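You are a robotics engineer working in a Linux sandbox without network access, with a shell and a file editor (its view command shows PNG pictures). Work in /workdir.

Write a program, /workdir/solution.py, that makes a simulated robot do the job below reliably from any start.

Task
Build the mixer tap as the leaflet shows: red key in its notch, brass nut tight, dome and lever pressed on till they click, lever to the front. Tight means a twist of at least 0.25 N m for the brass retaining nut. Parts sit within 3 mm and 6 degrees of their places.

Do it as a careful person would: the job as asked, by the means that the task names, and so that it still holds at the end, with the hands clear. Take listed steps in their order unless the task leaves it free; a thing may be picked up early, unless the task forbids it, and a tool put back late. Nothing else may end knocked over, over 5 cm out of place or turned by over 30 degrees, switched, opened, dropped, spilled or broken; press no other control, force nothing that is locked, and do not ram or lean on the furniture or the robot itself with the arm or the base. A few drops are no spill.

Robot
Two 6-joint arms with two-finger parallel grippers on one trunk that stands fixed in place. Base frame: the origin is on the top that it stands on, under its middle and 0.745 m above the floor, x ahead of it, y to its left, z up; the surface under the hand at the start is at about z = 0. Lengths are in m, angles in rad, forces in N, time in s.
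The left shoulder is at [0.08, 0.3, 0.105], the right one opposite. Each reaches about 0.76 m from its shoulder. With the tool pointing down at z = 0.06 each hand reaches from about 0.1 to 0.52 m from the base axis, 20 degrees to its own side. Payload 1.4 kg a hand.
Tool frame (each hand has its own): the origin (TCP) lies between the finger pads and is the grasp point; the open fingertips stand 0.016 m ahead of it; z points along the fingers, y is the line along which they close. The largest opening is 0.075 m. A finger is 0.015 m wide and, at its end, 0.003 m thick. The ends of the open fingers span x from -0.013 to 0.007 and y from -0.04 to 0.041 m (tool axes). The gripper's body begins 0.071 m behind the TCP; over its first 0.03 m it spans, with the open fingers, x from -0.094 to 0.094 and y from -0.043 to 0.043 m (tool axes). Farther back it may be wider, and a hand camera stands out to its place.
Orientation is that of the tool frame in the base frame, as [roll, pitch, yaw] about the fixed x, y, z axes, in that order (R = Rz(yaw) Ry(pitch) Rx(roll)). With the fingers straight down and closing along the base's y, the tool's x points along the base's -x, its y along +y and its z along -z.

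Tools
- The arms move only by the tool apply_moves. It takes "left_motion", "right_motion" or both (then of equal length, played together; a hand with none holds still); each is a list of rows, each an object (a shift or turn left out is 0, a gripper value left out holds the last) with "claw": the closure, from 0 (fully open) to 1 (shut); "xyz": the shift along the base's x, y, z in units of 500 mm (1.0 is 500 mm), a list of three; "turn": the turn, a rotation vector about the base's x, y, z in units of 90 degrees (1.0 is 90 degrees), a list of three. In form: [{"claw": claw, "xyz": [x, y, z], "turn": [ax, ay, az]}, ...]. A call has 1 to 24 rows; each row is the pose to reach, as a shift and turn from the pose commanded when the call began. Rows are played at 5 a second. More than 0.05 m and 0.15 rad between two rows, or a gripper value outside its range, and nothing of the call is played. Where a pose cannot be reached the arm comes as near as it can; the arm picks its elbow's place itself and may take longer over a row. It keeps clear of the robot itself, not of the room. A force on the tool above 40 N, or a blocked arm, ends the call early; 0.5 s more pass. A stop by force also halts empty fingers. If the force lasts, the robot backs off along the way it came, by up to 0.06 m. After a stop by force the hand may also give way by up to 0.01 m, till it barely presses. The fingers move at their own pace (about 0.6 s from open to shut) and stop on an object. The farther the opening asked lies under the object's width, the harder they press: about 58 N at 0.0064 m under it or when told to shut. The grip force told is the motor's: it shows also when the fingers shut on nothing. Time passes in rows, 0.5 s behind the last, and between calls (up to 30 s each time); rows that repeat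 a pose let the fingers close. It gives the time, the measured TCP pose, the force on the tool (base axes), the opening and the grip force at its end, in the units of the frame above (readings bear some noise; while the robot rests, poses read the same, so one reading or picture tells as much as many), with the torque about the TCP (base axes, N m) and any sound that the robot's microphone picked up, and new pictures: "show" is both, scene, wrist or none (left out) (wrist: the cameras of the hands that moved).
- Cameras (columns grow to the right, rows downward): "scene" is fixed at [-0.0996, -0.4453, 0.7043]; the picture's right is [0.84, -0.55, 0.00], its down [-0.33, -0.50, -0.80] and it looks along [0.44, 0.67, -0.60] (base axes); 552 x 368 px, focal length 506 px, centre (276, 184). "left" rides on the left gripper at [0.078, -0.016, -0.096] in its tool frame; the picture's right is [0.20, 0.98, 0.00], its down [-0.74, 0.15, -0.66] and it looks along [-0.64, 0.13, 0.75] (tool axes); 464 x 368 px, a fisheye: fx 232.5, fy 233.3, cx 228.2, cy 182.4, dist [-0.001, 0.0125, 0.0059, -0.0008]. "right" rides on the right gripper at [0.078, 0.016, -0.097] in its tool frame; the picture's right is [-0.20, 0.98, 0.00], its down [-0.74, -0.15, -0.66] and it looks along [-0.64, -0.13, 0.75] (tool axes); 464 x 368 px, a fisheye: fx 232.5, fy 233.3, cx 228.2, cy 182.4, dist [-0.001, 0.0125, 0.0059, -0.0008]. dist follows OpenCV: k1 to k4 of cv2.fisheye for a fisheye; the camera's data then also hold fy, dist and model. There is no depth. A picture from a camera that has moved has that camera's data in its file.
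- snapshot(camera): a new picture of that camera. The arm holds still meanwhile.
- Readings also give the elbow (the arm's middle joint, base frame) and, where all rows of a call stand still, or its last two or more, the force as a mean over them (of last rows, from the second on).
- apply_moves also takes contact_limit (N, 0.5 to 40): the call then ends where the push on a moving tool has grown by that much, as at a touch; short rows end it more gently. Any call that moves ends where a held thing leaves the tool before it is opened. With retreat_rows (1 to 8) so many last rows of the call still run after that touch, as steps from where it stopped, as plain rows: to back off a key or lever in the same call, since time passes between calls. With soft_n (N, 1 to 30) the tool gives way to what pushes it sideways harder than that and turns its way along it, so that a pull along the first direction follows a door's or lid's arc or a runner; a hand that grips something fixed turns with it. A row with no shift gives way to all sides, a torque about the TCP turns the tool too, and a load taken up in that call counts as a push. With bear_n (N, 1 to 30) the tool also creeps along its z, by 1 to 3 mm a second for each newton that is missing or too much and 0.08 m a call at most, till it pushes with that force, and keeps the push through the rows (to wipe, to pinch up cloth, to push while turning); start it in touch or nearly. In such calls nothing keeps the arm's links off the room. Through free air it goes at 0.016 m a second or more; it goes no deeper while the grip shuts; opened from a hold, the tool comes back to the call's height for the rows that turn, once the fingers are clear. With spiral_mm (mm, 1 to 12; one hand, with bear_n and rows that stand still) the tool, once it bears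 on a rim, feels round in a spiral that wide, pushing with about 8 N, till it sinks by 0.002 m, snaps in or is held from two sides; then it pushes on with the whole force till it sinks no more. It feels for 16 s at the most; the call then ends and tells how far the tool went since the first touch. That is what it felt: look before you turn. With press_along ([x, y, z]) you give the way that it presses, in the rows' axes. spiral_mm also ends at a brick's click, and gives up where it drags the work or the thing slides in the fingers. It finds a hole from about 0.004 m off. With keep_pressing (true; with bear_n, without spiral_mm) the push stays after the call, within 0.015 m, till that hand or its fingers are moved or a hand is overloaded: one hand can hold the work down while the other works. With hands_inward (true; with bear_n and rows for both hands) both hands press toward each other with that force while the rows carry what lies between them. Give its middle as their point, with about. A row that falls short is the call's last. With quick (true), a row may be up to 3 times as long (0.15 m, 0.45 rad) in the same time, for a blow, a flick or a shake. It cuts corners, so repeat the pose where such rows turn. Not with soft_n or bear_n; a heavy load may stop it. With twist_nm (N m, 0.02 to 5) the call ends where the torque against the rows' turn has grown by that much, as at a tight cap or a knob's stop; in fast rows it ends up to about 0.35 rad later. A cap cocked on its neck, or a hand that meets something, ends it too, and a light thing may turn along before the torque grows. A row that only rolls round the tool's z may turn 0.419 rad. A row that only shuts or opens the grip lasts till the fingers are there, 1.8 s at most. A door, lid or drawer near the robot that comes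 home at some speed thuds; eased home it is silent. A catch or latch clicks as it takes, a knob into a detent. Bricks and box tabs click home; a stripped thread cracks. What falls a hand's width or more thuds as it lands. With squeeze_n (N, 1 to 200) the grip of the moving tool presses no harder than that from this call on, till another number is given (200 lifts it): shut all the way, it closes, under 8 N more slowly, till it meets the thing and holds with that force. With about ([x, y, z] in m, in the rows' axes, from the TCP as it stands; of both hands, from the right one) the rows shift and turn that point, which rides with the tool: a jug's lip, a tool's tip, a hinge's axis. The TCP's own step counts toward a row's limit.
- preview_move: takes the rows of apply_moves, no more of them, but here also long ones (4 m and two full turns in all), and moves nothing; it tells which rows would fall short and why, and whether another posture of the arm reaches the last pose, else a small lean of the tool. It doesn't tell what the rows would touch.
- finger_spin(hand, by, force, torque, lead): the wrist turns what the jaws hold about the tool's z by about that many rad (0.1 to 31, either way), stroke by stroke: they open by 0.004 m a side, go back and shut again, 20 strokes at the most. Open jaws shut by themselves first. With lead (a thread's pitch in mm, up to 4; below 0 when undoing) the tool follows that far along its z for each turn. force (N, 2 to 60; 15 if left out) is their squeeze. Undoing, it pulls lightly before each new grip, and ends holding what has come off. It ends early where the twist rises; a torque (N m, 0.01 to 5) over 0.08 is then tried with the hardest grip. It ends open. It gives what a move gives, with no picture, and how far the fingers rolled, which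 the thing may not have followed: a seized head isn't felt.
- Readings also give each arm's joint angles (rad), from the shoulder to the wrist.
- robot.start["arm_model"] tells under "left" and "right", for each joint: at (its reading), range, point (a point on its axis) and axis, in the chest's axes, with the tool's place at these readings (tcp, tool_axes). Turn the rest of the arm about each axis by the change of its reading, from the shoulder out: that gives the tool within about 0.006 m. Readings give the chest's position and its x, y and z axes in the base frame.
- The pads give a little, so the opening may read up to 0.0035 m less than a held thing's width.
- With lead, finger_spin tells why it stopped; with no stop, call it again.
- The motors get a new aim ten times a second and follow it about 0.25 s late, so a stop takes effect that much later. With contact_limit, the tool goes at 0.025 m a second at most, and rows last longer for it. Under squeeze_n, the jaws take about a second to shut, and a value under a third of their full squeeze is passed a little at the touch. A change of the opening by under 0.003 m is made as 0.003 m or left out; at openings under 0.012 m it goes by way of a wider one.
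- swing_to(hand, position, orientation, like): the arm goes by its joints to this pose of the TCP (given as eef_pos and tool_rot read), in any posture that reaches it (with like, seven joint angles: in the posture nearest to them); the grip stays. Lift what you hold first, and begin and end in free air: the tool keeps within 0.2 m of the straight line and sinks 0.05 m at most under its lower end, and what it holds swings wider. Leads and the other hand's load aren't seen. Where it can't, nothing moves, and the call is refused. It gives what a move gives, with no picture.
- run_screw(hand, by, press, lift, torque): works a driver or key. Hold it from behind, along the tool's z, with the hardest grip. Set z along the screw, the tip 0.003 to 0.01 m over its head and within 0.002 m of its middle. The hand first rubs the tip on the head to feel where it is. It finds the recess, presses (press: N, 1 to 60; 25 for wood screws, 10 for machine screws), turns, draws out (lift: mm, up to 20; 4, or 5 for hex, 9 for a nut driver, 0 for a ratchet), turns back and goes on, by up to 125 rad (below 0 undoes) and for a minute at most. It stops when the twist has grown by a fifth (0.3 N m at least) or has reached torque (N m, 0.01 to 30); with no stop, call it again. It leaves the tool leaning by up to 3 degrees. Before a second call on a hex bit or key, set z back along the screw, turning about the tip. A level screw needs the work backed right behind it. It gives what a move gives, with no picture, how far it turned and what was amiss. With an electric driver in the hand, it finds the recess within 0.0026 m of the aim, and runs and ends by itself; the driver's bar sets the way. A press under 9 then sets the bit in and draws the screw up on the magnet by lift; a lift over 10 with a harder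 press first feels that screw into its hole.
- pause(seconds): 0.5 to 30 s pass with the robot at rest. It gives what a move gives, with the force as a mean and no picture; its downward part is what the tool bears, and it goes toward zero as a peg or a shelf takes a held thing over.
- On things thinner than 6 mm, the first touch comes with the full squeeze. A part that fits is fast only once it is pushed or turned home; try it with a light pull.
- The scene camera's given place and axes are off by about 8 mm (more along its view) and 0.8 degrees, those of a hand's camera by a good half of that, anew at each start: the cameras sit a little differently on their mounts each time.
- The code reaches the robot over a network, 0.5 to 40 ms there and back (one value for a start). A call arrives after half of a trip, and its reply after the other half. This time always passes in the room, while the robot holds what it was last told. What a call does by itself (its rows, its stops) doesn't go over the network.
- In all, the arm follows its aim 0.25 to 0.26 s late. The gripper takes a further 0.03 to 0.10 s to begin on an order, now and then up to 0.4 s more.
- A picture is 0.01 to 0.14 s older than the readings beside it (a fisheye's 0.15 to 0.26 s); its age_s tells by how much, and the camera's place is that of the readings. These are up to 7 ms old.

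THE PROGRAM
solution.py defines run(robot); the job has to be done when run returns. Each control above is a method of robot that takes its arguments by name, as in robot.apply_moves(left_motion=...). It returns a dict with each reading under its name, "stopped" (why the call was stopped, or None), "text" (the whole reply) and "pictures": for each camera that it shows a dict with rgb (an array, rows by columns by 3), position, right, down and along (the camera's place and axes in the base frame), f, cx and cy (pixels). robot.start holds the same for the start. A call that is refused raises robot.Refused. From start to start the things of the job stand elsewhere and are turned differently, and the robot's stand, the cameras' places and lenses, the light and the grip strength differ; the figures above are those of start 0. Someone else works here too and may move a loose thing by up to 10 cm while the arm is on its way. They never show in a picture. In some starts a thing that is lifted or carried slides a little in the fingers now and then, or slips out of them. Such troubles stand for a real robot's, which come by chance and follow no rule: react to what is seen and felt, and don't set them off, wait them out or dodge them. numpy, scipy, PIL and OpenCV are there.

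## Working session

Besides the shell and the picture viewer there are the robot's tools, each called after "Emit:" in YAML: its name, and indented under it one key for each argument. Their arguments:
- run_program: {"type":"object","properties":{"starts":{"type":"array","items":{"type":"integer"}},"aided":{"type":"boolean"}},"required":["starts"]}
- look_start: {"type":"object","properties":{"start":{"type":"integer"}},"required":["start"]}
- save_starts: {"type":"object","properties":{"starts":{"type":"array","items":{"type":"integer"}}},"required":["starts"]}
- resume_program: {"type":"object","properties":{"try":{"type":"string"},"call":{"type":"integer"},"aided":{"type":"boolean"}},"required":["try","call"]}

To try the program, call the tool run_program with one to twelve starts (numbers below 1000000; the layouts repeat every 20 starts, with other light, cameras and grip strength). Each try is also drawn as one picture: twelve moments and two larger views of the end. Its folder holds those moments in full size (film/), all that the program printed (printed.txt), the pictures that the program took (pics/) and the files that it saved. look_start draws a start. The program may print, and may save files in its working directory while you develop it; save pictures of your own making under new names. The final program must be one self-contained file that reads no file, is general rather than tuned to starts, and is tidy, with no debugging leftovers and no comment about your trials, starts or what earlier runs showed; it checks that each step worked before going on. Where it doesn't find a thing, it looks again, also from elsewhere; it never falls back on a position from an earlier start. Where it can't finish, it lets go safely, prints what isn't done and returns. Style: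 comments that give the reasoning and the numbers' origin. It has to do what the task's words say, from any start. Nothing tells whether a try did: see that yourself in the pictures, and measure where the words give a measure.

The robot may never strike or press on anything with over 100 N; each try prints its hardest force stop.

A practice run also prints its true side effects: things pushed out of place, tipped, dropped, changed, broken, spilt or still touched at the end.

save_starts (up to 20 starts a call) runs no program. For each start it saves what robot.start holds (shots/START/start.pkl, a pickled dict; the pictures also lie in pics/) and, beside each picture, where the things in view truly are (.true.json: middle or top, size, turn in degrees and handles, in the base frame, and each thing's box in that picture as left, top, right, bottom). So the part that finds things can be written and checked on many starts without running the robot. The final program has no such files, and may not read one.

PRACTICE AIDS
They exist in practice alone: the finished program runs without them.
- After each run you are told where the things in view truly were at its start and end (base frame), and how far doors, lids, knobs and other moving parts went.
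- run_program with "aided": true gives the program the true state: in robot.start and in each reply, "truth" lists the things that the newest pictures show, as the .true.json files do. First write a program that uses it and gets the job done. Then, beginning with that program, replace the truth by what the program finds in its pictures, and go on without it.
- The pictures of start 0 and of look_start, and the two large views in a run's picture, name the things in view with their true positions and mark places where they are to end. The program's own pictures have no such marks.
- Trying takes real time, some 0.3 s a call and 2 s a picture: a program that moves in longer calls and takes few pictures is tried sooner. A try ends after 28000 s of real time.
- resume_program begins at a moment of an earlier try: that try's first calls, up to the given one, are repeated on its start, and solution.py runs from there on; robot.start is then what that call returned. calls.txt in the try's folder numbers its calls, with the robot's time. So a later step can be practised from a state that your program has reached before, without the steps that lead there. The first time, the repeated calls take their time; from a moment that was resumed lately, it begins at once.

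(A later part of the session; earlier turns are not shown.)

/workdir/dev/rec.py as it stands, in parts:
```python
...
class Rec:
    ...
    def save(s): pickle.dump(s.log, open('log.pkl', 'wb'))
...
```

```bash
cd /workdir && python3 -c "
from PIL import Image
ims=[Image.open('runs/037_start56/pics/%s_left.png'%n) for n in ('047','053','059','062','067','089')]
W=Image.new('RGB',(464*3,368*2))
for i,m in enumerate(ims): W.paste(m,(464*(i%3),368*(i//3)))
W.save('viz/s56.png')"; cat src/50_rig.py src/60_survey.py
```

```text
# ---------------------------------------------------------------- keeping clear

# Balls (x, y, z, radius in mm, tool axes) that cover one finger (y from its pad
# outward), and the gripper's body with its motor, the camera and its stalk.
FINGER_BALLS = np.array([(3, 2, 11, 5), (-4, 2, 8, 5), (3, 3, 1, 5), (-5, 3, 0, 5), (-12, 3, -3, 5), (1, 4, -12, 8),
                         (-17, 3, -14, 7), (0, 8, -29, 11), (-24, 6, -29, 11), (-1, 12, -52, 17), (-36, 10, -52, 19),
                         (-58, 8, -50, 13), (-80, 10, -58, 14)]) * MM
HAND_BALLS = np.array([(x, y, -93, 27) for x in (-68, -37, -6) for y in (-32, 0, 32)]
                      + [(-44, 0, -130, 45), (-44, 0, -170, 48), (25, 0, -118, 20), (55, 0, -112, 20),
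                         (85, 16, -104, 24), (85, -16, -104, 24)]) * MM
LINK_RADIUS = 0.05


def hand_balls(opening):
    fingers = np.column_stack([both_fingers(FINGER_BALLS[:, :3], opening), np.tile(FINGER_BALLS[:, 3], 2)])
    return np.vstack([fingers, HAND_BALLS])


def arm_balls(hand, joints, opening, load=None):
    """Centres (base frame) and radii of balls that cover an arm and its load."""
    _, elbow, wrist, _, _, tool = hand.true_links(joints)
    own = hand_balls(opening) if load is None else np.vstack([hand_balls(opening), load])
    part = np.linspace(0, 1, 5)[:, None]
    forearm = elbow[..., None, :3, 3] * (1 - part) + wrist[..., None, :3, 3] * part
    return (np.concatenate([carry(tool, own[:, :3]), forearm], -2), np.r_[own[:, 3], np.full(len(part), LINK_RADIUS)])


def clearance(things, centres, radii):
    """The least distance between balls and things, given as (shape, pose)."""
    least = np.full(centres.shape[:-2], np.inf)
    for shape, pose in things:
        least = np.minimum(least, (distance_to(shape, carry(inverse(pose), centres)) - radii).min(-1))
    return least


# ---------------------------------------------------------------- moving

OPEN = 0.075
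JOINT_MARGIN = 0.07     # the command runs ahead of the sagging arm by about this much
STRETCHED = -0.95       # with a straighter elbow than this, the joints' friction is read as 40 N along the arm
STIFFNESS = np.array([80.0, 80, 80, 10, 10, 10])    # N m per rad that a joint lags, felt on a fixed thing


class Rig:
    """The robot, moved and read in true poses."""

    def __init__(self, robot):
        self.robot, self.reply = robot, robot.start
        self.hands = [Hand(side, robot.start) for side in ("left", "right")]
        self.rng = np.random.default_rng(0)
        self.lead = np.zeros(6)     # how far the command has run ahead of the joints since they last were free
        self.snaps = 0              # of push fits going home, less the pops of any coming loose

    def move(self, hand, rows, **options):
        """Play rows. False if they fell short or met the resistance that was sought; any other stop is a setback."""
        try:
            self.reply = self.robot.apply_moves(**{hand.side + "_motion": rows}, **options)
        except self.robot.Refused as refusal:
            raise Setback("a move was refused: %s" % refusal)
        heard = str(self.reply.get("heard"))
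        self.snaps += heard.count("snap") + heard.count("click") - heard.count("pop")
        stop = self.reply["stopped"]
        if not stop and "out of reach" not in self.reply["text"]:
            return True
        sought = stop and ("torque" in stop or "blocked" in stop and hand.effort.any())
        self.lead, hand.effort = np.zeros(6), np.zeros(6)
        if stop and not sought:
            raise Setback(stop.split(";")[0])
        return False

    def other(self, hand):
        return self.hands[hand is self.hands[0]]

    def tool(self, hand):
        return hand.true_tool(hand.reading(self.reply))

    def joints(self, hand):
        return joints_for(hand.foot, hand.reading(self.reply))

    def opening(self, hand):
        return self.reply[hand.side + "_gripper_width"]

    def holds(self, hand, width):
        # Nut, sleeve and dome differ by only 3 mm. The cartridge's stem may be caught across its corners, 13 mm.
        return width - 2.5 * MM < self.opening(hand) < max(width + 2 * MM, 13.5 * MM)

    def force(self, hand):
        return np.array(self.reply[hand.side + "_contact_force"])

    def torque(self, hand):
        return np.array(self.reply[hand.side + "_moment"])

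    def view_of(self, hand, reply):
        view = View(reply["pictures"][hand.side])
        view.hand, view.reading, view.opening = hand, hand.reading(reply), reply[hand.side + "_gripper_width"]
        hand.place(view)
        return view

    def look(self, hand):
        """A picture, after rows that stand still: it is a quarter second older than its reading."""
        self.move(hand, [{}] * 2, show="wrist")
        return self.view_of(hand, self.reply)

    def jaws(self, hand, opening, squeeze=200):
        self.move(hand, [{"claw": float(np.clip(1 - opening / OPEN, 0, 1))}] * 2, squeeze_n=squeeze)
        return self.opening(hand)

    def play(self, hand, path, **options):
        """Run through joint angles, one set a row.

        Rows count from the last command, and these are reckoned from the last
        reading: so whatever the arm lags behind its command is made up for.
        """
        poses = tool_at(hand.foot, np.asarray(path))
        origin = hand.reading(self.reply)
        for first in range(0, len(poses), 24):
            batch = poses[first:first + 24]
            changes = [gap(origin, pose) for pose in batch]
            rows = [{"xyz": list(change[:3] / 0.5), "turn": list(change[3:] / (90 * DEG))} for change in changes]
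            if not self.move(hand, rows, **options):
                return False
            origin = batch[-1]
        self.lead = self.lead + path[-1] - self.joints(hand)
        return True

    def follow(self, hand, tools, **options):
        """Run through tool poses, one a row."""
        path = hand.joints_to_reach(tools)
        if joint_room(path).min() < 0:
            raise Setback("the %s arm cannot reach along that way" % hand.side)
        return self.play(hand, path, **options)

    def glide(self, hand, goal, step=0.025):
        """Take the tool straight to a goal."""
        change = gap(self.tool(hand), goal)
        self.follow(hand, blend(self.tool(hand), goal, int(max(length(change[:3]) / step, length(change[3:]) / 0.12)) + 1))

    def settle(self, hand, goal, within=0.7 * MM):
        """Glide to a goal in free air and correct till friction has let the tool get there."""
        for share in (1, 1, 0.7, 0.7, 0.7):
            before = self.tool(hand)
            change = gap(before, goal)
            if length(change[:3] * [1, 1, 0.5]) < within and length(change[3:]) < 0.6 * DEG:
                break
            self.glide(hand, moved(before, change * share))
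            # Friction alone holds the tool back by under 6 mm.
            if length(change[:3]) * share > max(6 * MM, 4 * length(gap(before, self.tool(hand))[:3])):
                raise Setback("the %s hand is up against something" % hand.side)
        self.lead = np.zeros(6)

    def bear(self, hand, goal, point, force=(0, 0, 0), torque=(0, 0, 0)):
        """Step toward a goal while bearing on a point with a force and a torque.

        A command that merely lies beyond the work would tip the soft wrist and
        wedge the part. So each joint is led by just what its share of the load bends it.
        """
        joints = self.joints(hand)
        effort = jacobian(joints, point - hand.foot).T @ np.r_[force, torque]
        more, hand.effort = (effort - hand.effort) / STIFFNESS, effort
        aim = np.clip(hand.joints_to_reach(goal) + more + self.lead, JOINT_LOW + 0.04, JOINT_HIGH - 0.04) - self.lead
        return self.play(hand, self.sweep(hand, joints, aim))

    def ease(self, hand):
        """Take the command back to where the arm is, so that it bears on nothing."""
        joints, hand.effort = self.joints(hand), np.zeros(6)
        self.play(hand, self.sweep(hand, joints, joints - self.lead))
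        self.lead = np.zeros(6)

    def sweep(self, hand, start, goal):
        """Joint angles from start to goal, in steps that are short enough for rows."""
        tools = tool_at(hand.foot, np.linspace(start, goal, 13))
        steps = np.array([gap(a, b) for a, b in zip(tools, tools[1:])])
        count = int(12 * max(length(steps[:, :3]).max() / 0.035, length(steps[:, 3:]).max() / 0.12)) + 1
        return np.linspace(start, goal, count + 1)[1:]

    def room(self, hand, joints, things, load=None):
        """The clearances of an arm from things and from the other arm."""
        centres, radii = arm_balls(hand, joints, self.opening(hand), load)
        idle = self.other(hand)
        others, sizes = (part[2 * len(FINGER_BALLS) - 1::2] for part in arm_balls(idle, self.joints(idle), OPEN))
        # The robot itself refuses to bring its arms within some centimetres.
        apart = (length(centres[..., ::3, None, :] - others) - sizes - radii[::3, None]).min((-1, -2)) - 0.05
        return np.stack([clearance(things, centres, radii), apart], -1)

    def way_to(self, hand, goal, things, load):
        """Joint angles from where the arm is to a goal, between which it keeps clear of things."""
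        start = self.joints(hand)
        ends = self.room(hand, np.array([start, goal]), things, load=load)
        for spread in np.linspace(0, 1, 500):
            # Stops on the way are the ends, or what lies between, with shoulder and forearm raised.
            parts = np.sort(self.rng.uniform(-0.3, 1.3, self.rng.integers(1, 4) if spread else 0)).clip(0, 1)
            stops = start + parts[:, None] * (goal - start) + self.rng.normal(size=(len(parts), 6)) * 0.3 * spread * self.rng.random()
            stops += self.rng.uniform(0.1, 0.35 + 1.2 * spread, (len(parts), 1)) \
                * self.rng.uniform([0, -0.7, -0.9, 0, 0, 0], [0, -0.1, 0, 0.6, 0, 0], (len(parts), 6))
            stops[:, 2] = np.maximum(stops[:, 2], STRETCHED + 0.1)
            stops = [start, *np.clip(stops, JOINT_LOW + 0.12, JOINT_HIGH - 0.12), goal]
            path = np.vstack([np.linspace(a, b, 16) for a, b in zip(stops, stops[1:])])
            tcp = tool_at(hand.foot, path)[:, :3, 3]
            # Keep 25 mm off (15 if that is hard), or as much as the nearer end of the way allows.
            wanted = np.min([room + 0.3 * length(tcp - end)[:, None] for room, end in zip(ends, tcp[[0, -1]])], 0)
            wanted = np.minimum(wanted, 0.025 - 0.01 * spread) - 0.002 - 0.004 * spread
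            if (self.room(hand, path, things, load=load) >= wanted).all():
                return stops
        raise Setback("the %s arm finds no clear way" % hand.side)

    def travel(self, hand, goal, things, load=None):
        """Take the arm to joint angles, round whatever is in the way."""
        if joint_room(goal) < 0:
            raise Setback("the %s arm cannot reach that pose" % hand.side)
        for _ in range(3):
            way = self.way_to(hand, goal, things, load)
            self.play(hand, np.vstack([self.sweep(hand, a, b) for a, b in zip(way, way[1:])]))
            if np.abs(self.joints(hand) - goal).max() < 0.12:
                return
        raise Setback("the %s arm does not get where it is sent" % hand.side)


# ---------------------------------------------------------------- looking round

# Postures of the left arm that keep the hand above 0.19 m, over the tallest
# part, and together show the whole board from several sides. The first is also
# where an idle arm waits, well off to its own side.
SURVEY = np.array([[0.69, -0.04, -0.13, -0.14, -0.28, -1.7], [-0.87, 0.08, -0.21, -0.18, 0.29, 0.61],
                   [-0.32, 0.21, -0.18, -0.6, -1.19, 1.28], [-0.11, 0.56, -0.73, -0.3, -0.95, 1.67],
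                   [0.0, -0.1, -0.95, -0.13, -1.08, 1.29], [0.34, -0.16, -0.23, -0.22, 0.26, 1.66]])
MIRROR = np.array([-1, 1, 1, 1, -1, -1])
# While it is not known what stands where, the hands keep out of this layer.
UNKNOWN = [([Block((-500, -900, -100), (900, 900, 150))], np.eye(4))]
CLEAR_SIGHT = unit(np.array([-0.3, 0, 0.95]))       # tool axes; from the camera past the fingertips


def postures(hand):
    return SURVEY * (MIRROR if hand.side == "right" else 1)


def rise(rig, hand, lift, step=0.015):
    """Take the TCP straight up. As far as the arm needs it, the fingers tip outward and the hand draws in."""
    start = rig.tool(hand)
    out = unit((start[:3, 3] - hand.foot) * [1, 1, 0])
    dodges = np.array([np.r_[-back * out, np.cross(out, UP) * tip] for back in np.linspace(0, step, 6) for tip in np.linspace(0, 0.12, 9)])
    straightest = min(STRETCHED, rig.joints(hand)[2] - JOINT_MARGIN)
    path, dodged = [], np.zeros(6)
    for height in np.linspace(0, lift, int(lift / step) + 2)[1:]:
        joints = hand.joints_to_reach(np.array([moved(start, dodged + dodge + np.r_[height * UP, 0, 0, 0]) for dodge in dodges]))
        best = np.argmax(np.minimum(joint_room(joints, straightest), JOINT_MARGIN))
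        if joint_room(joints[best]) > -0.05:
            dodged = dodged + dodges[best]
            path.append(joints[best])
    if path:
        rig.play(hand, path)


def retire(rig, hand, things):
    """Take an empty hand up and out of the way."""
    if np.abs(rig.joints(hand) - postures(hand)[0]).max() > 0.15:
        if rig.tool(hand)[2, 3] < 0.2:
            rise(rig, hand, 0.2 - rig.tool(hand)[2, 3])
        rig.travel(hand, postures(hand)[0], things)


def survey(rig, hands, things):
    """Pictures of the whole board from the cameras of these empty hands."""
    views = []
    for hand in hands:
        retire(rig, hand, things)
    for hand in hands:
        rig.jaws(hand, OPEN)
        for joints in np.roll(postures(hand), -1, 0):
            if rig.room(hand, joints, things).min() > 0.01:
                rig.travel(hand, joints, things)
                views.append(rig.look(hand))
    return views


def look_from_elsewhere(rig, hands, point, views, things, within):
    """A picture of a point from within a distance, and from a side from which these views do not show it.

    None if no hand can take one.
    """
    known = np.array([unit(view.eye - point) for view in views
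                      if view.shows(view.project(point)) and length(view.eye - point) < within] + [-UP])
    best = (-np.inf, None, None)
    for hand in hands:
        heading, lean, roll, distance = rig.rng.uniform((-np.pi, 0, -0.6, 0.17), (np.pi, 1.2, 0.6, within), (2000, 4)).T
        turned = leaning(heading, lean) @ turn(0, roll)
        sight = carry(turned, CLEAR_SIGHT)
        joints = hand.joints_to_reach(pose_of(point - distance[:, None] * sight - carry(turned, hand.mount[:3, 3])) @ turned)
        # A turn of 30 degrees from every known side is worth going 0.1 m farther off.
        worth = np.minimum(np.arccos((-sight @ known.T).max(1)), 1) - 5 * distance
        some = np.flatnonzero(joint_room(joints, STRETCHED) > JOINT_MARGIN + 0.03)
        if len(some):
            some = some[rig.room(hand, joints[some], things).min(-1) > 0.025]
        if len(some) and worth[some].max() > best[0]:
            best = (worth[some].max(), hand, joints[some[worth[some].argmax()]])
    _, hand, joints = best
    if hand is not None:
        rig.travel(hand, joints, things)
        view = rig.look(hand)
        retire(rig, hand, things)
        return view
```

View /workdir/viz/s56.png

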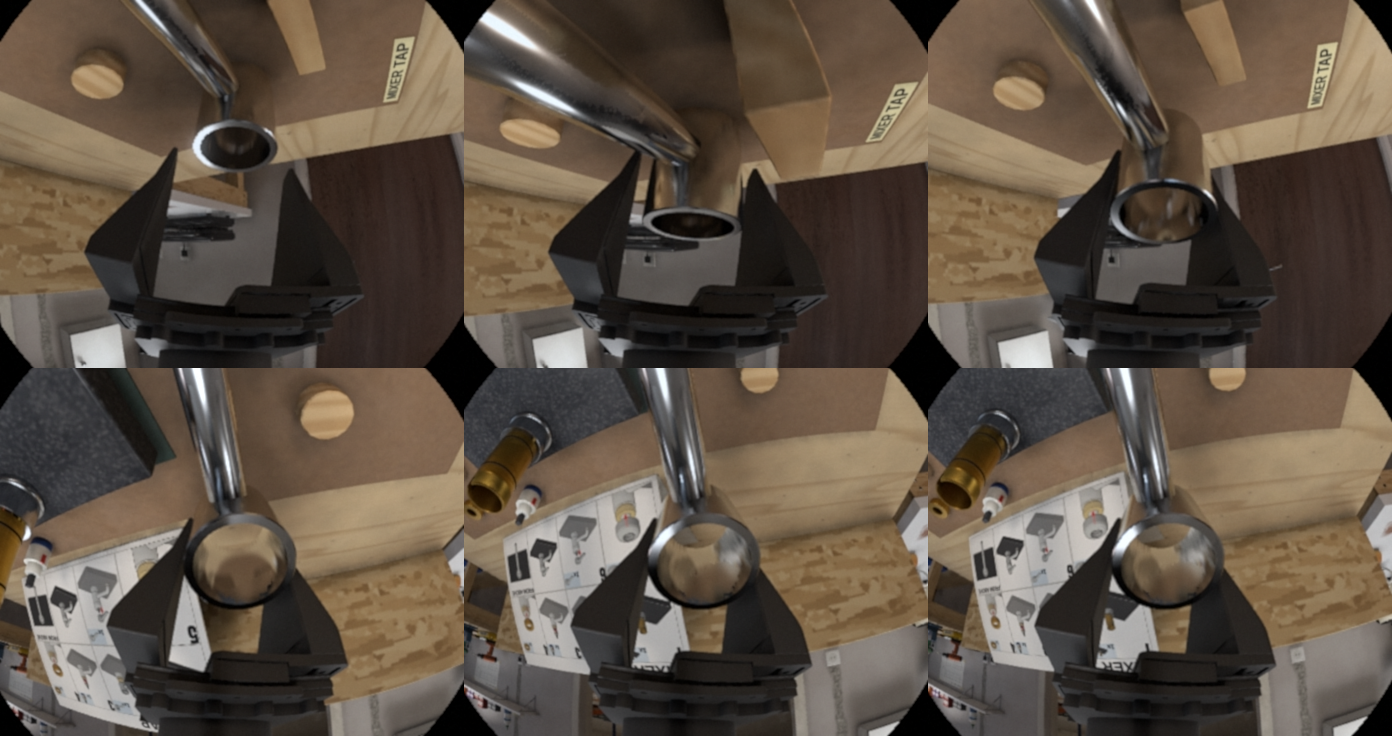

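```bash
cd /workdir && grep -nE "setback|find |plan |meet|DROP|drop" runs/036_start49/trace.txt | cut -c1-170 | head -90; cat dev/fake.py dev/drops.py dev/rec.py dev/d0.py
```

```text
2:32 find spout [392.2 411.1 17.3 2.4 -25.2 -169.4] 0.38 1.00 T([0.376, 0.501, 0.037], -170.0, 16, -0.036)
3:35 find spout [394.9 409.5 16.2 3.2 -24.7 -168.6] 0.41 1.00 T([0.376, 0.501, 0.037], -170.0, 16, -0.036)
4:35 find cartridge [441.7 15.3 10.5 0 0 75] 0.45 0.20467675 T([0.442, 0.015, 0.043], 70.0, 0, 0.009)
5:38 find cartridge [441.1 14.8 11.7 0 0 65] 0.51 0.196399 T([0.442, 0.015, 0.043], 70.0, 0, 0.009)
6:41 find cartridge [441.1 14.8 11.7 0 0 60] 0.51 0.16750512 T([0.442, 0.015, 0.043], 70.0, 0, 0.009)
7:45 find cartridge [440.7 15.6 13 0 0 65] 0.51 0.16422625 T([0.442, 0.015, 0.043], 70.0, 0, 0.009)
8:48 find cartridge [440.6 16 14.4 0 0 65] 0.50 0.6175368 T([0.442, 0.015, 0.043], 70.0, 0, 0.009)
9:48 find nut [412.5 -68.8 10.2 0 0 0] 0.68 1.00 T([0.411, -0.069, 0.016], 135.0, 0, 0.009)
10:48 find dome [306.4 -90.5 8.8 0 0 45] 0.48 1.00 T([0.305, -0.09, 0.023], -90.0, 0, 0.009)
11:48 find lever [327.1 -10 10.8 0 0 -78.7] 0.52 1.00 T([0.287, -0.017, 0.025], -80.0, 1, 0.009)
12:48 plan spout left 1.04 24.00 True False
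19:59 DROP spout 8 12
20:59 setback dropped on purpose
22:90 find cartridge [440.3 15.2 13.1 0 0 70] 0.51 0.31265464 T([0.442, 0.015, 0.043], 70.0, 0, 0.009)
23:93 find cartridge [440.4 14.5 13.8 0 0 70] 0.48 0.40408492 T([0.442, 0.015, 0.043], 70.0, 0, 0.009)
24:93 find nut [411.5 -69.2 12.4 0 0 0] 0.71 1.00 T([0.411, -0.069, 0.016], 135.0, 0, 0.009)
25:93 find dome [306.7 -90.2 9 0 0 45] 0.48 1.00 T([0.305, -0.09, 0.023], -90.0, 0, 0.009)
26:93 find lever [327.4 -9.5 10.9 0 0 -80] 0.46 1.00 T([0.287, -0.017, 0.025], -80.0, 1, 0.009)
27:93 find spout [413.7 238.1 34.5 125.2 5.4 125.1] 0.46 1.00 T([0.459, 0.318, 0.028], 89.0, 90, -0.006)
28:105 find spout [412.1 235.4 35.4 123.3 5.9 123.9] 0.48 1.00 T([0.459, 0.318, 0.028], 89.0, 90, -0.006)
30:105 plan spout left 5.31 95.68 True True
36:117 meet 4.22 inf
50:173 find spout [235.9 -152.2 15.9 13.1 12.1 89.3] 0.47 1.00 T([0.326, -0.147, 0.038], 93.0, 16, -0.036)
51:173 find cartridge [440.2 15.7 12.9 0 0 70] 0.52 0.27693477 T([0.442, 0.015, 0.043], 70.0, 0, 0.009)
52:176 find cartridge [440.7 15.7 12.4 0 0 70] 0.51 0.46823105 T([0.442, 0.015, 0.043], 70.0, 0, 0.009)
53:176 find nut [411.4 -69.2 12.7 0 0 0] 0.73 1.00 T([0.411, -0.069, 0.016], 135.0, 0, 0.009)
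54:176 find dome [306.6 -90 8.9 0 0 45] 0.43 1.00 T([0.305, -0.09, 0.023], -90.0, 0, 0.009)
55:176 find lever [326.3 -9.6 12.7 0 0 -79.1] 0.48 1.00 T([0.287, -0.017, 0.025], -80.0, 1, 0.009)
56:189 find spout [235.5 -152.2 20.2 12.7 12.5 91.6] 0.53 1.00 T([0.326, -0.147, 0.038], 93.0, 16, -0.036)
58:189 plan spout left 3.72 28.00 True False
109:253 plan cartridge right 9.18 44.00 True False
111:257 setback the cartridge is not where it was
113:290 find nut [411.1 -68.7 12.2 0 0 0] 0.70 1.00 T([0.411, -0.069, 0.016], 135.0, 0, 0.009)
114:290 find dome [305.9 -89.7 10.4 0 0 45] 0.44 1.00 T([0.305, -0.09, 0.023], -90.0, 0, 0.009)
115:290 find lever [326.1 -9.5 13.3 0 0 -79.9] 0.47 1.00 T([0.287, -0.017, 0.025], -80.0, 1, 0.009)
116:290 find cartridge [387.7 4.3 11.8 0 0 70] 0.50 0.38287163 T([0.389, 0.004, 0.043], 70.0, 0, 0.009)
118:290 plan cartridge left 5.18 32.00 True False
125:302 DROP cartridge 12 14
126:302 setback dropped on purpose
128:333 find nut [411.3 -69 12 0 0 0] 0.71 1.00 T([0.411, -0.069, 0.016], 135.0, 0, 0.009)
129:333 find dome [306.2 -90.2 10.2 0 0 45] 0.51 1.00 T([0.305, -0.09, 0.023], -90.0, 0, 0.009)
130:333 find lever [326.2 -10.4 13.2 0 0 -80.5] 0.47 1.00 T([0.287, -0.017, 0.025], -80.0, 1, 0.009)
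131:333 find cartridge [312.3 33.6 30.3 24.6 84 3.5] 0.57 1.0003085 T([0.345, 0.025, 0.025], 77.0, 90, 0.0)
132:345 find cartridge [314.5 34.5 26.5 23.2 86.6 1.6] 0.53 1.0000019 T([0.345, 0.025, 0.025], 77.0, 90, 0.0)
134:345 setback no hand can get at the cartridge where it lies
136:375 find cartridge [313.9 33.9 28.6 30.1 82.4 9.6] 0.55 1.0002208 T([0.345, 0.025, 0.025], 77.0, 90, 0.0)
137:375 find nut [411.7 -69.1 11.6 0 0 0] 0.72 1.00 T([0.411, -0.069, 0.016], 135.0, 0, 0.009)
138:375 find dome [306.2 -89.9 10 0 0 45] 0.45 1.00 T([0.305, -0.09, 0.023], -90.0, 0, 0.009)
139:375 find lever [328.2 -10.6 10.5 0 0 -79.5] 0.49 1.00 T([0.287, -0.017, 0.025], -80.0, 1, 0.009)
140:387 find cartridge [312.7 33.8 29.6 47.5 77.9 29.6] 0.50 1.3315194 T([0.345, 0.025, 0.025], 77.0, 90, 0.0)
142:387 setback no hand can get at the cartridge where it lies
144:417 find cartridge [312.3 33.4 30 25.2 84.1 5.7] 0.58 1.0002425 T([0.345, 0.025, 0.025], 77.0, 90, 0.0)
145:417 find nut [411.5 -69.1 11.5 0 0 0] 0.71 1.00 T([0.411, -0.069, 0.016], 135.0, 0, 0.009)
146:417 find dome [306 -89.9 10.2 0 0 45] 0.43 1.00 T([0.305, -0.09, 0.023], -90.0, 0, 0.009)
147:417 find lever [327.9 -10.8 10.4 0 0 -79.6] 0.48 1.00 T([0.287, -0.017, 0.025], -80.0, 1, 0.009)
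148:429 find cartridge [311.7 33.6 29.8 55.7 74 37.8] 0.57 1.3128484 T([0.345, 0.025, 0.025], 77.0, 90, 0.0)
150:429 setback no hand can get at the cartridge where it lies
152:459 find cartridge [312.7 33.8 29.7 26.4 84 6] 0.59 1.0001467 T([0.345, 0.025, 0.025], 77.0, 90, 0.0)
153:459 find nut [411.4 -69 11.6 0 0 0] 0.71 1.00 T([0.411, -0.069, 0.016], 135.0, 0, 0.009)
154:459 find dome [306.1 -90 9.9 0 0 45] 0.43 1.00 T([0.305, -0.09, 0.023], -90.0, 0, 0.009)
155:459 find lever [326.8 -10.2 12.2 0 0 -80.4] 0.50 1.00 T([0.287, -0.017, 0.025], -80.0, 1, 0.009)
156:471 find cartridge [313.6 35.3 29.3 46 79.3 27] 0.56 1.1388861 T([0.345, 0.025, 0.025], 77.0, 90, 0.0)
158:471 setback no hand can get at the cartridge where it lies
160:501 find cartridge [312.6 34 29.9 30.8 82.4 11] 0.56 1.0002728 T([0.345, 0.025, 0.025], 77.0, 90, 0.0)
161:501 find nut [411.1 -68.8 12.2 0 0 0] 0.71 1.00 T([0.411, -0.069, 0.016], 135.0, 0, 0.009)
162:501 find dome [306 -89.6 10.2 0 0 45] 0.43 1.00 T([0.305, -0.09, 0.023], -90.0, 0, 0.009)
163:501 find lever [328 -10.8 10.2 0 0 -79.6] 0.49 1.00 T([0.287, -0.017, 0.025], -80.0, 1, 0.009)
164:514 find cartridge [313.1 33.4 32.6 20.8 89.9 1.2] 0.49 1.0000023 T([0.345, 0.025, 0.025], 77.0, 90, 0.0)
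166:514 plan cartridge left 65.11 85.00 True True
170:529 setback the left hand is up against something
172:565 find cartridge [312.7 33.7 29.7 28.4 83.6 7.9] 0.56 1.000121 T([0.345, 0.025, 0.025], 77.0, 90, 0.0)
173:565 find nut [411.5 -69.1 11.7 0 0 0] 0.70 1.00 T([0.411, -0.069, 0.016], 135.0, 0, 0.009)
174:565 find dome [306.3 -90 10 0 0 45] 0.50 1.00 T([0.305, -0.09, 0.023], -90.0, 0, 0.009)
175:565 find lever [327.8 -10.7 10.9 0 0 -79.7] 0.47 1.00 T([0.287, -0.018, 0.025], -80.0, 1, 0.009)
176:577 find cartridge [313.7 33.2 30.7 46.1 79.4 26.2] 0.50 1.137675 T([0.345, 0.025, 0.025], 77.0, 90, 0.0)
178:577 setback no hand can get at the cartridge where it lies
_s=open('/workdir/dev/d0.py').read(); exec(_s[_s.index('def restore('):_s.index('def load_state(')])
def fake_job(run,n,call=None):
    """a Job as it stood at a saved state, without a robot"""
    hands,d=ST('%s/state%d.pkl'%(run,n)); log=L(run)
    job=Job.__new__(Job); rig=job.rig=Rig.__new__(Rig); rig.reply=log[call or n][2]; rig.rng=np.random.default_rng(0); rig.hands=list(hands.values()); rig.lead=d['lead']; rig.snaps=d.get("snaps",max(len(d["done"])-3,0)); job.retrying=False
    restore(job,d,run)
    return job,log
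def trace(*a): pass
def mark(*a): pass
ODDS={SPOUT:0.5,CARTRIDGE:0.75,NUT:0.35,DOME:0.5,LEVER:0.4}
def arm_drop(job,rng):
    rig=job.rig; real=rig.move
    def move(hand,rows,**o):
        if job.grip is None or job.grip.hand is not hand or len(rows)<4 or 'claw' in rows[0]: return real(hand,rows,**o)
        rig.move=real
        k=int(rng.integers(1,len(rows))); rows=[dict(r) for r in rows[:k+4]]
        rows[k]['claw']=float(1-(job.grip.part.width+0.007)/OPEN)
        real(hand,rows,**o); trace('DROP',job.grip.part.name,k,len(rows))
        raise Setback('dropped on purpose')
    rig.move=move
def dev(robot):
    real_take=Job.take; st={}
    def take(job,part,move,by_waist=False):
        real_take(job,part,move,by_waist)
        if not st:
            st['rng']=np.random.default_rng(int(abs(job.bench.tap[0,3])*1e6)); st['todo']=[p for p in PARTS if st['rng'].random()<ODDS[p]]
            print('to drop',[p.name for p in st['todo']])
        if part in st['todo']: st['todo'].remove(part); arm_drop(job,st['rng'])
    Job.take=take
    _inner(robot)


import pickle, time, traceback
class Rec:
    def __init__(s, robot):
        s.r = robot; s.start = robot.start; s.Refused = robot.Refused; s.log = [('start', {}, robot.start)]
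    def __getattr__(s, name):
        f = getattr(s.r, name)
        def g(**kw):
            r = f(**kw); s.log.append((name, kw, r))
            t = r.get('text', '')
            if (r.get('stopped') and 'torque' not in r['stopped']) or 'out of reach' in t or r.get('heard'):
                line='%d !! %s %s %s' % (BASE+len(s.log) - 1, (r.get('stopped') or '')[:90], r.get('heard') or '', [l[-70:] for l in t.split('\n') if 'out of reach' in l] or '')
                open('trace.txt','a').write(line+'\n')
            return r
        return g
    def save(s): pickle.dump(s.log, open('log.pkl', 'wb'))
np.set_printoptions(precision=4, suppress=True, linewidth=170)
_inner = globals().get('run')
def run(robot):
    global REC
    rec = REC = Rec(robot); t0=time.time()
    try: (globals().get('dev') or _inner)(rec)
    except Setback as e: print('SETBACK',e)
    except Exception: print(traceback.format_exc(limit=-3)[-900:])
    finally: rec.save(); print('real %.0f s'%(time.time()-t0))
NAMES={'granite offcut with the tap body':'tap','swivel spout':'spout','tap cartridge':'cartridge','brass retaining nut':'nut','chrome dome':'dome','tap lever':'lever','tap kit board':'board','mixer tap leaflet':'leaflet'}
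def true_poses(things):
    o={}
    for t in things:
        n=NAMES.get(t['name']); c=np.array(t['centre']); Y=turn(2,t['yaw']*DEG)
        if n=='tap': o[n]=shift(c[0],c[1],t['foot_top_z'][1])@Y@shift(y=0.0453)
        elif n=='spout': o[n]=shift(*c)@Y@turn(0,t['tilt']*DEG)@shift(0,0.081,-0.0455)
        elif n=='board': o[n]=shift(c[0],c[1],0.009)@Y@turn(2,np.pi/2)
        elif n=='leaflet': o[n]=shift(c[0],c[1],0)@Y
        elif n: o[n]=shift(*c)@Y@shift(0,{'lever':.0405,'cartridge':.0015}.get(n,0),-{'lever':.0158,'cartridge':.0337,'nut':.007,'dome':.0142}[n])
    return o
BY={p.name:p for p in PARTS}
def truth(robot):
    T={}
    for l in robot.log: T.update(true_poses(l[2].get('truth',[])))
    return T
def mm(g): return (np.asarray(g)*np.repeat([1000,57.3],3)[:len(g)]).round(1)
def tr(name):
    for l in REC.log[::-1]:
        for t in l[2].get('truth',[]):
            if NAMES.get(t['name'])==name: return (t['centre'],t['yaw'],t['tilt'],t['foot_top_z'][0])
def fmt(a):
    if isinstance(a,np.ndarray): return ' '.join('%g'%v for v in (mm(a) if a.shape==(6,) else a.round(2))).join('[]')
    return '%.2f'%a if isinstance(a,float) else str(a)
CUR=[None]; OUT=[]
def trace(tag,*a):
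    if tag=='plan': CUR[0]=a[0]
    if tag=='setback' and not isinstance(a[0],Setback): print(traceback.format_exc(limit=-3)[-700:])
    line='%d %s %s'%(BASE+len(REC.log)-1,tag,' '.join(fmt(x) for x in a))
    if tag.split()[0] in('lower','dab','press','held','stroke','twist','on','aim') and CUR[0] and tr(CUR[0]): line+=' T'+str(tr(CUR[0]))
    if tag.split()[0] in('find','see') and tag.split()[1] in BY and tr(tag.split()[1]): line+=' T'+str(tr(tag.split()[1]))
    open('trace.txt','a').write(line+'\n')
BASE=0
def mark(tag,job,*more):
    """state for resuming"""
    import os
    n=BASE+len(REC.log)-1; g=job.grip; b=job.bench
    more=[m.name if isinstance(m,Part) else m for m in more]
    if b.first_views and not os.path.exists('first.pkl'):
        pickle.dump(([dict(v.__dict__,hand=v.hand.side,tones=None) for v in b.first_views],[([p.name for p in PARTS if p.shape is s][0],v) for s,v in b.first_places]),open('first.pkl','wb'))
    pickle.dump(dict(hands=[h.__dict__ for h in job.rig.hands],lead=job.rig.lead,snaps=job.rig.snaps,board=b.board,tap=b.tap,loose={p.name:v for p,v in b.loose.items()},fitted={p.name:v for p,v in b.fitted.items()},
       grip=g and (g.hand.side,g.part.name,g.held,g.by_waist),origin=g and g.origin,dropped=[p.name for p in b.dropped],lost=[p.name for p in b.lost],done=[p.name for p in job.done],turned=job.turned,more=more,tag=tag),open('state%d.pkl'%n,'wb'))
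    open('trace.txt','a').write('%d STATE %s\n'%(n,tag))
def restore(job,d,run):
    import os
    rig=job.rig; b=job.bench=Bench(); b.board=d['board']; b.tap=d['tap']; b.loose={BY[k]:v for k,v in d['loose'].items()}; b.fitted={BY[k]:v for k,v in d['fitted'].items()}
    job.done=[BY[k] for k in d['done']]; job.turned=d['turned']; job.stuck=None; b.lost={BY[k] for k in d.get('lost',[])}; b.dropped={BY[k] for k in d.get('dropped',[])}
    g=d['grip']; job.grip=g and Grip(rig,rig.hands[g[0]=='right'],BY[g[1]],*g[2:])
    if g: job.grip.origin=d.get('origin')
    f='/workdir/runs/%s/first.pkl'%run
    if os.path.exists(f):
        vs,ps=pickle.load(open(f,'rb')); b.first_places=[(BY[k].shape,v) for k,v in ps]
        for x in vs:
            v=View.__new__(View); v.__dict__.update(x); v.hand=rig.hands[x['hand']=='right']; b.first_views.append(v)
def load_state(robot,run,n):
    global BASE; BASE=n
    d=pickle.load(open('/workdir/runs/%s/state%d.pkl'%(run,n),'rb'))
    job=Job.__new__(Job); rig=job.rig=Rig.__new__(Rig); rig.robot=robot; rig.reply=robot.start; rig.rng=np.random.default_rng(0); rig.hands=[]; rig.lead=d['lead']; rig.snaps=d.get("snaps",max(len(d["done"])-3,0)); job.retrying=False
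    for hd in d['hands']:
        h=Hand.__new__(Hand); h.failures=[]; h.__dict__.update(hd); rig.hands.append(h)
    restore(job,d,run); CUR[0]=d['grip'] and d['grip'][1]
    return job,d['more']
```

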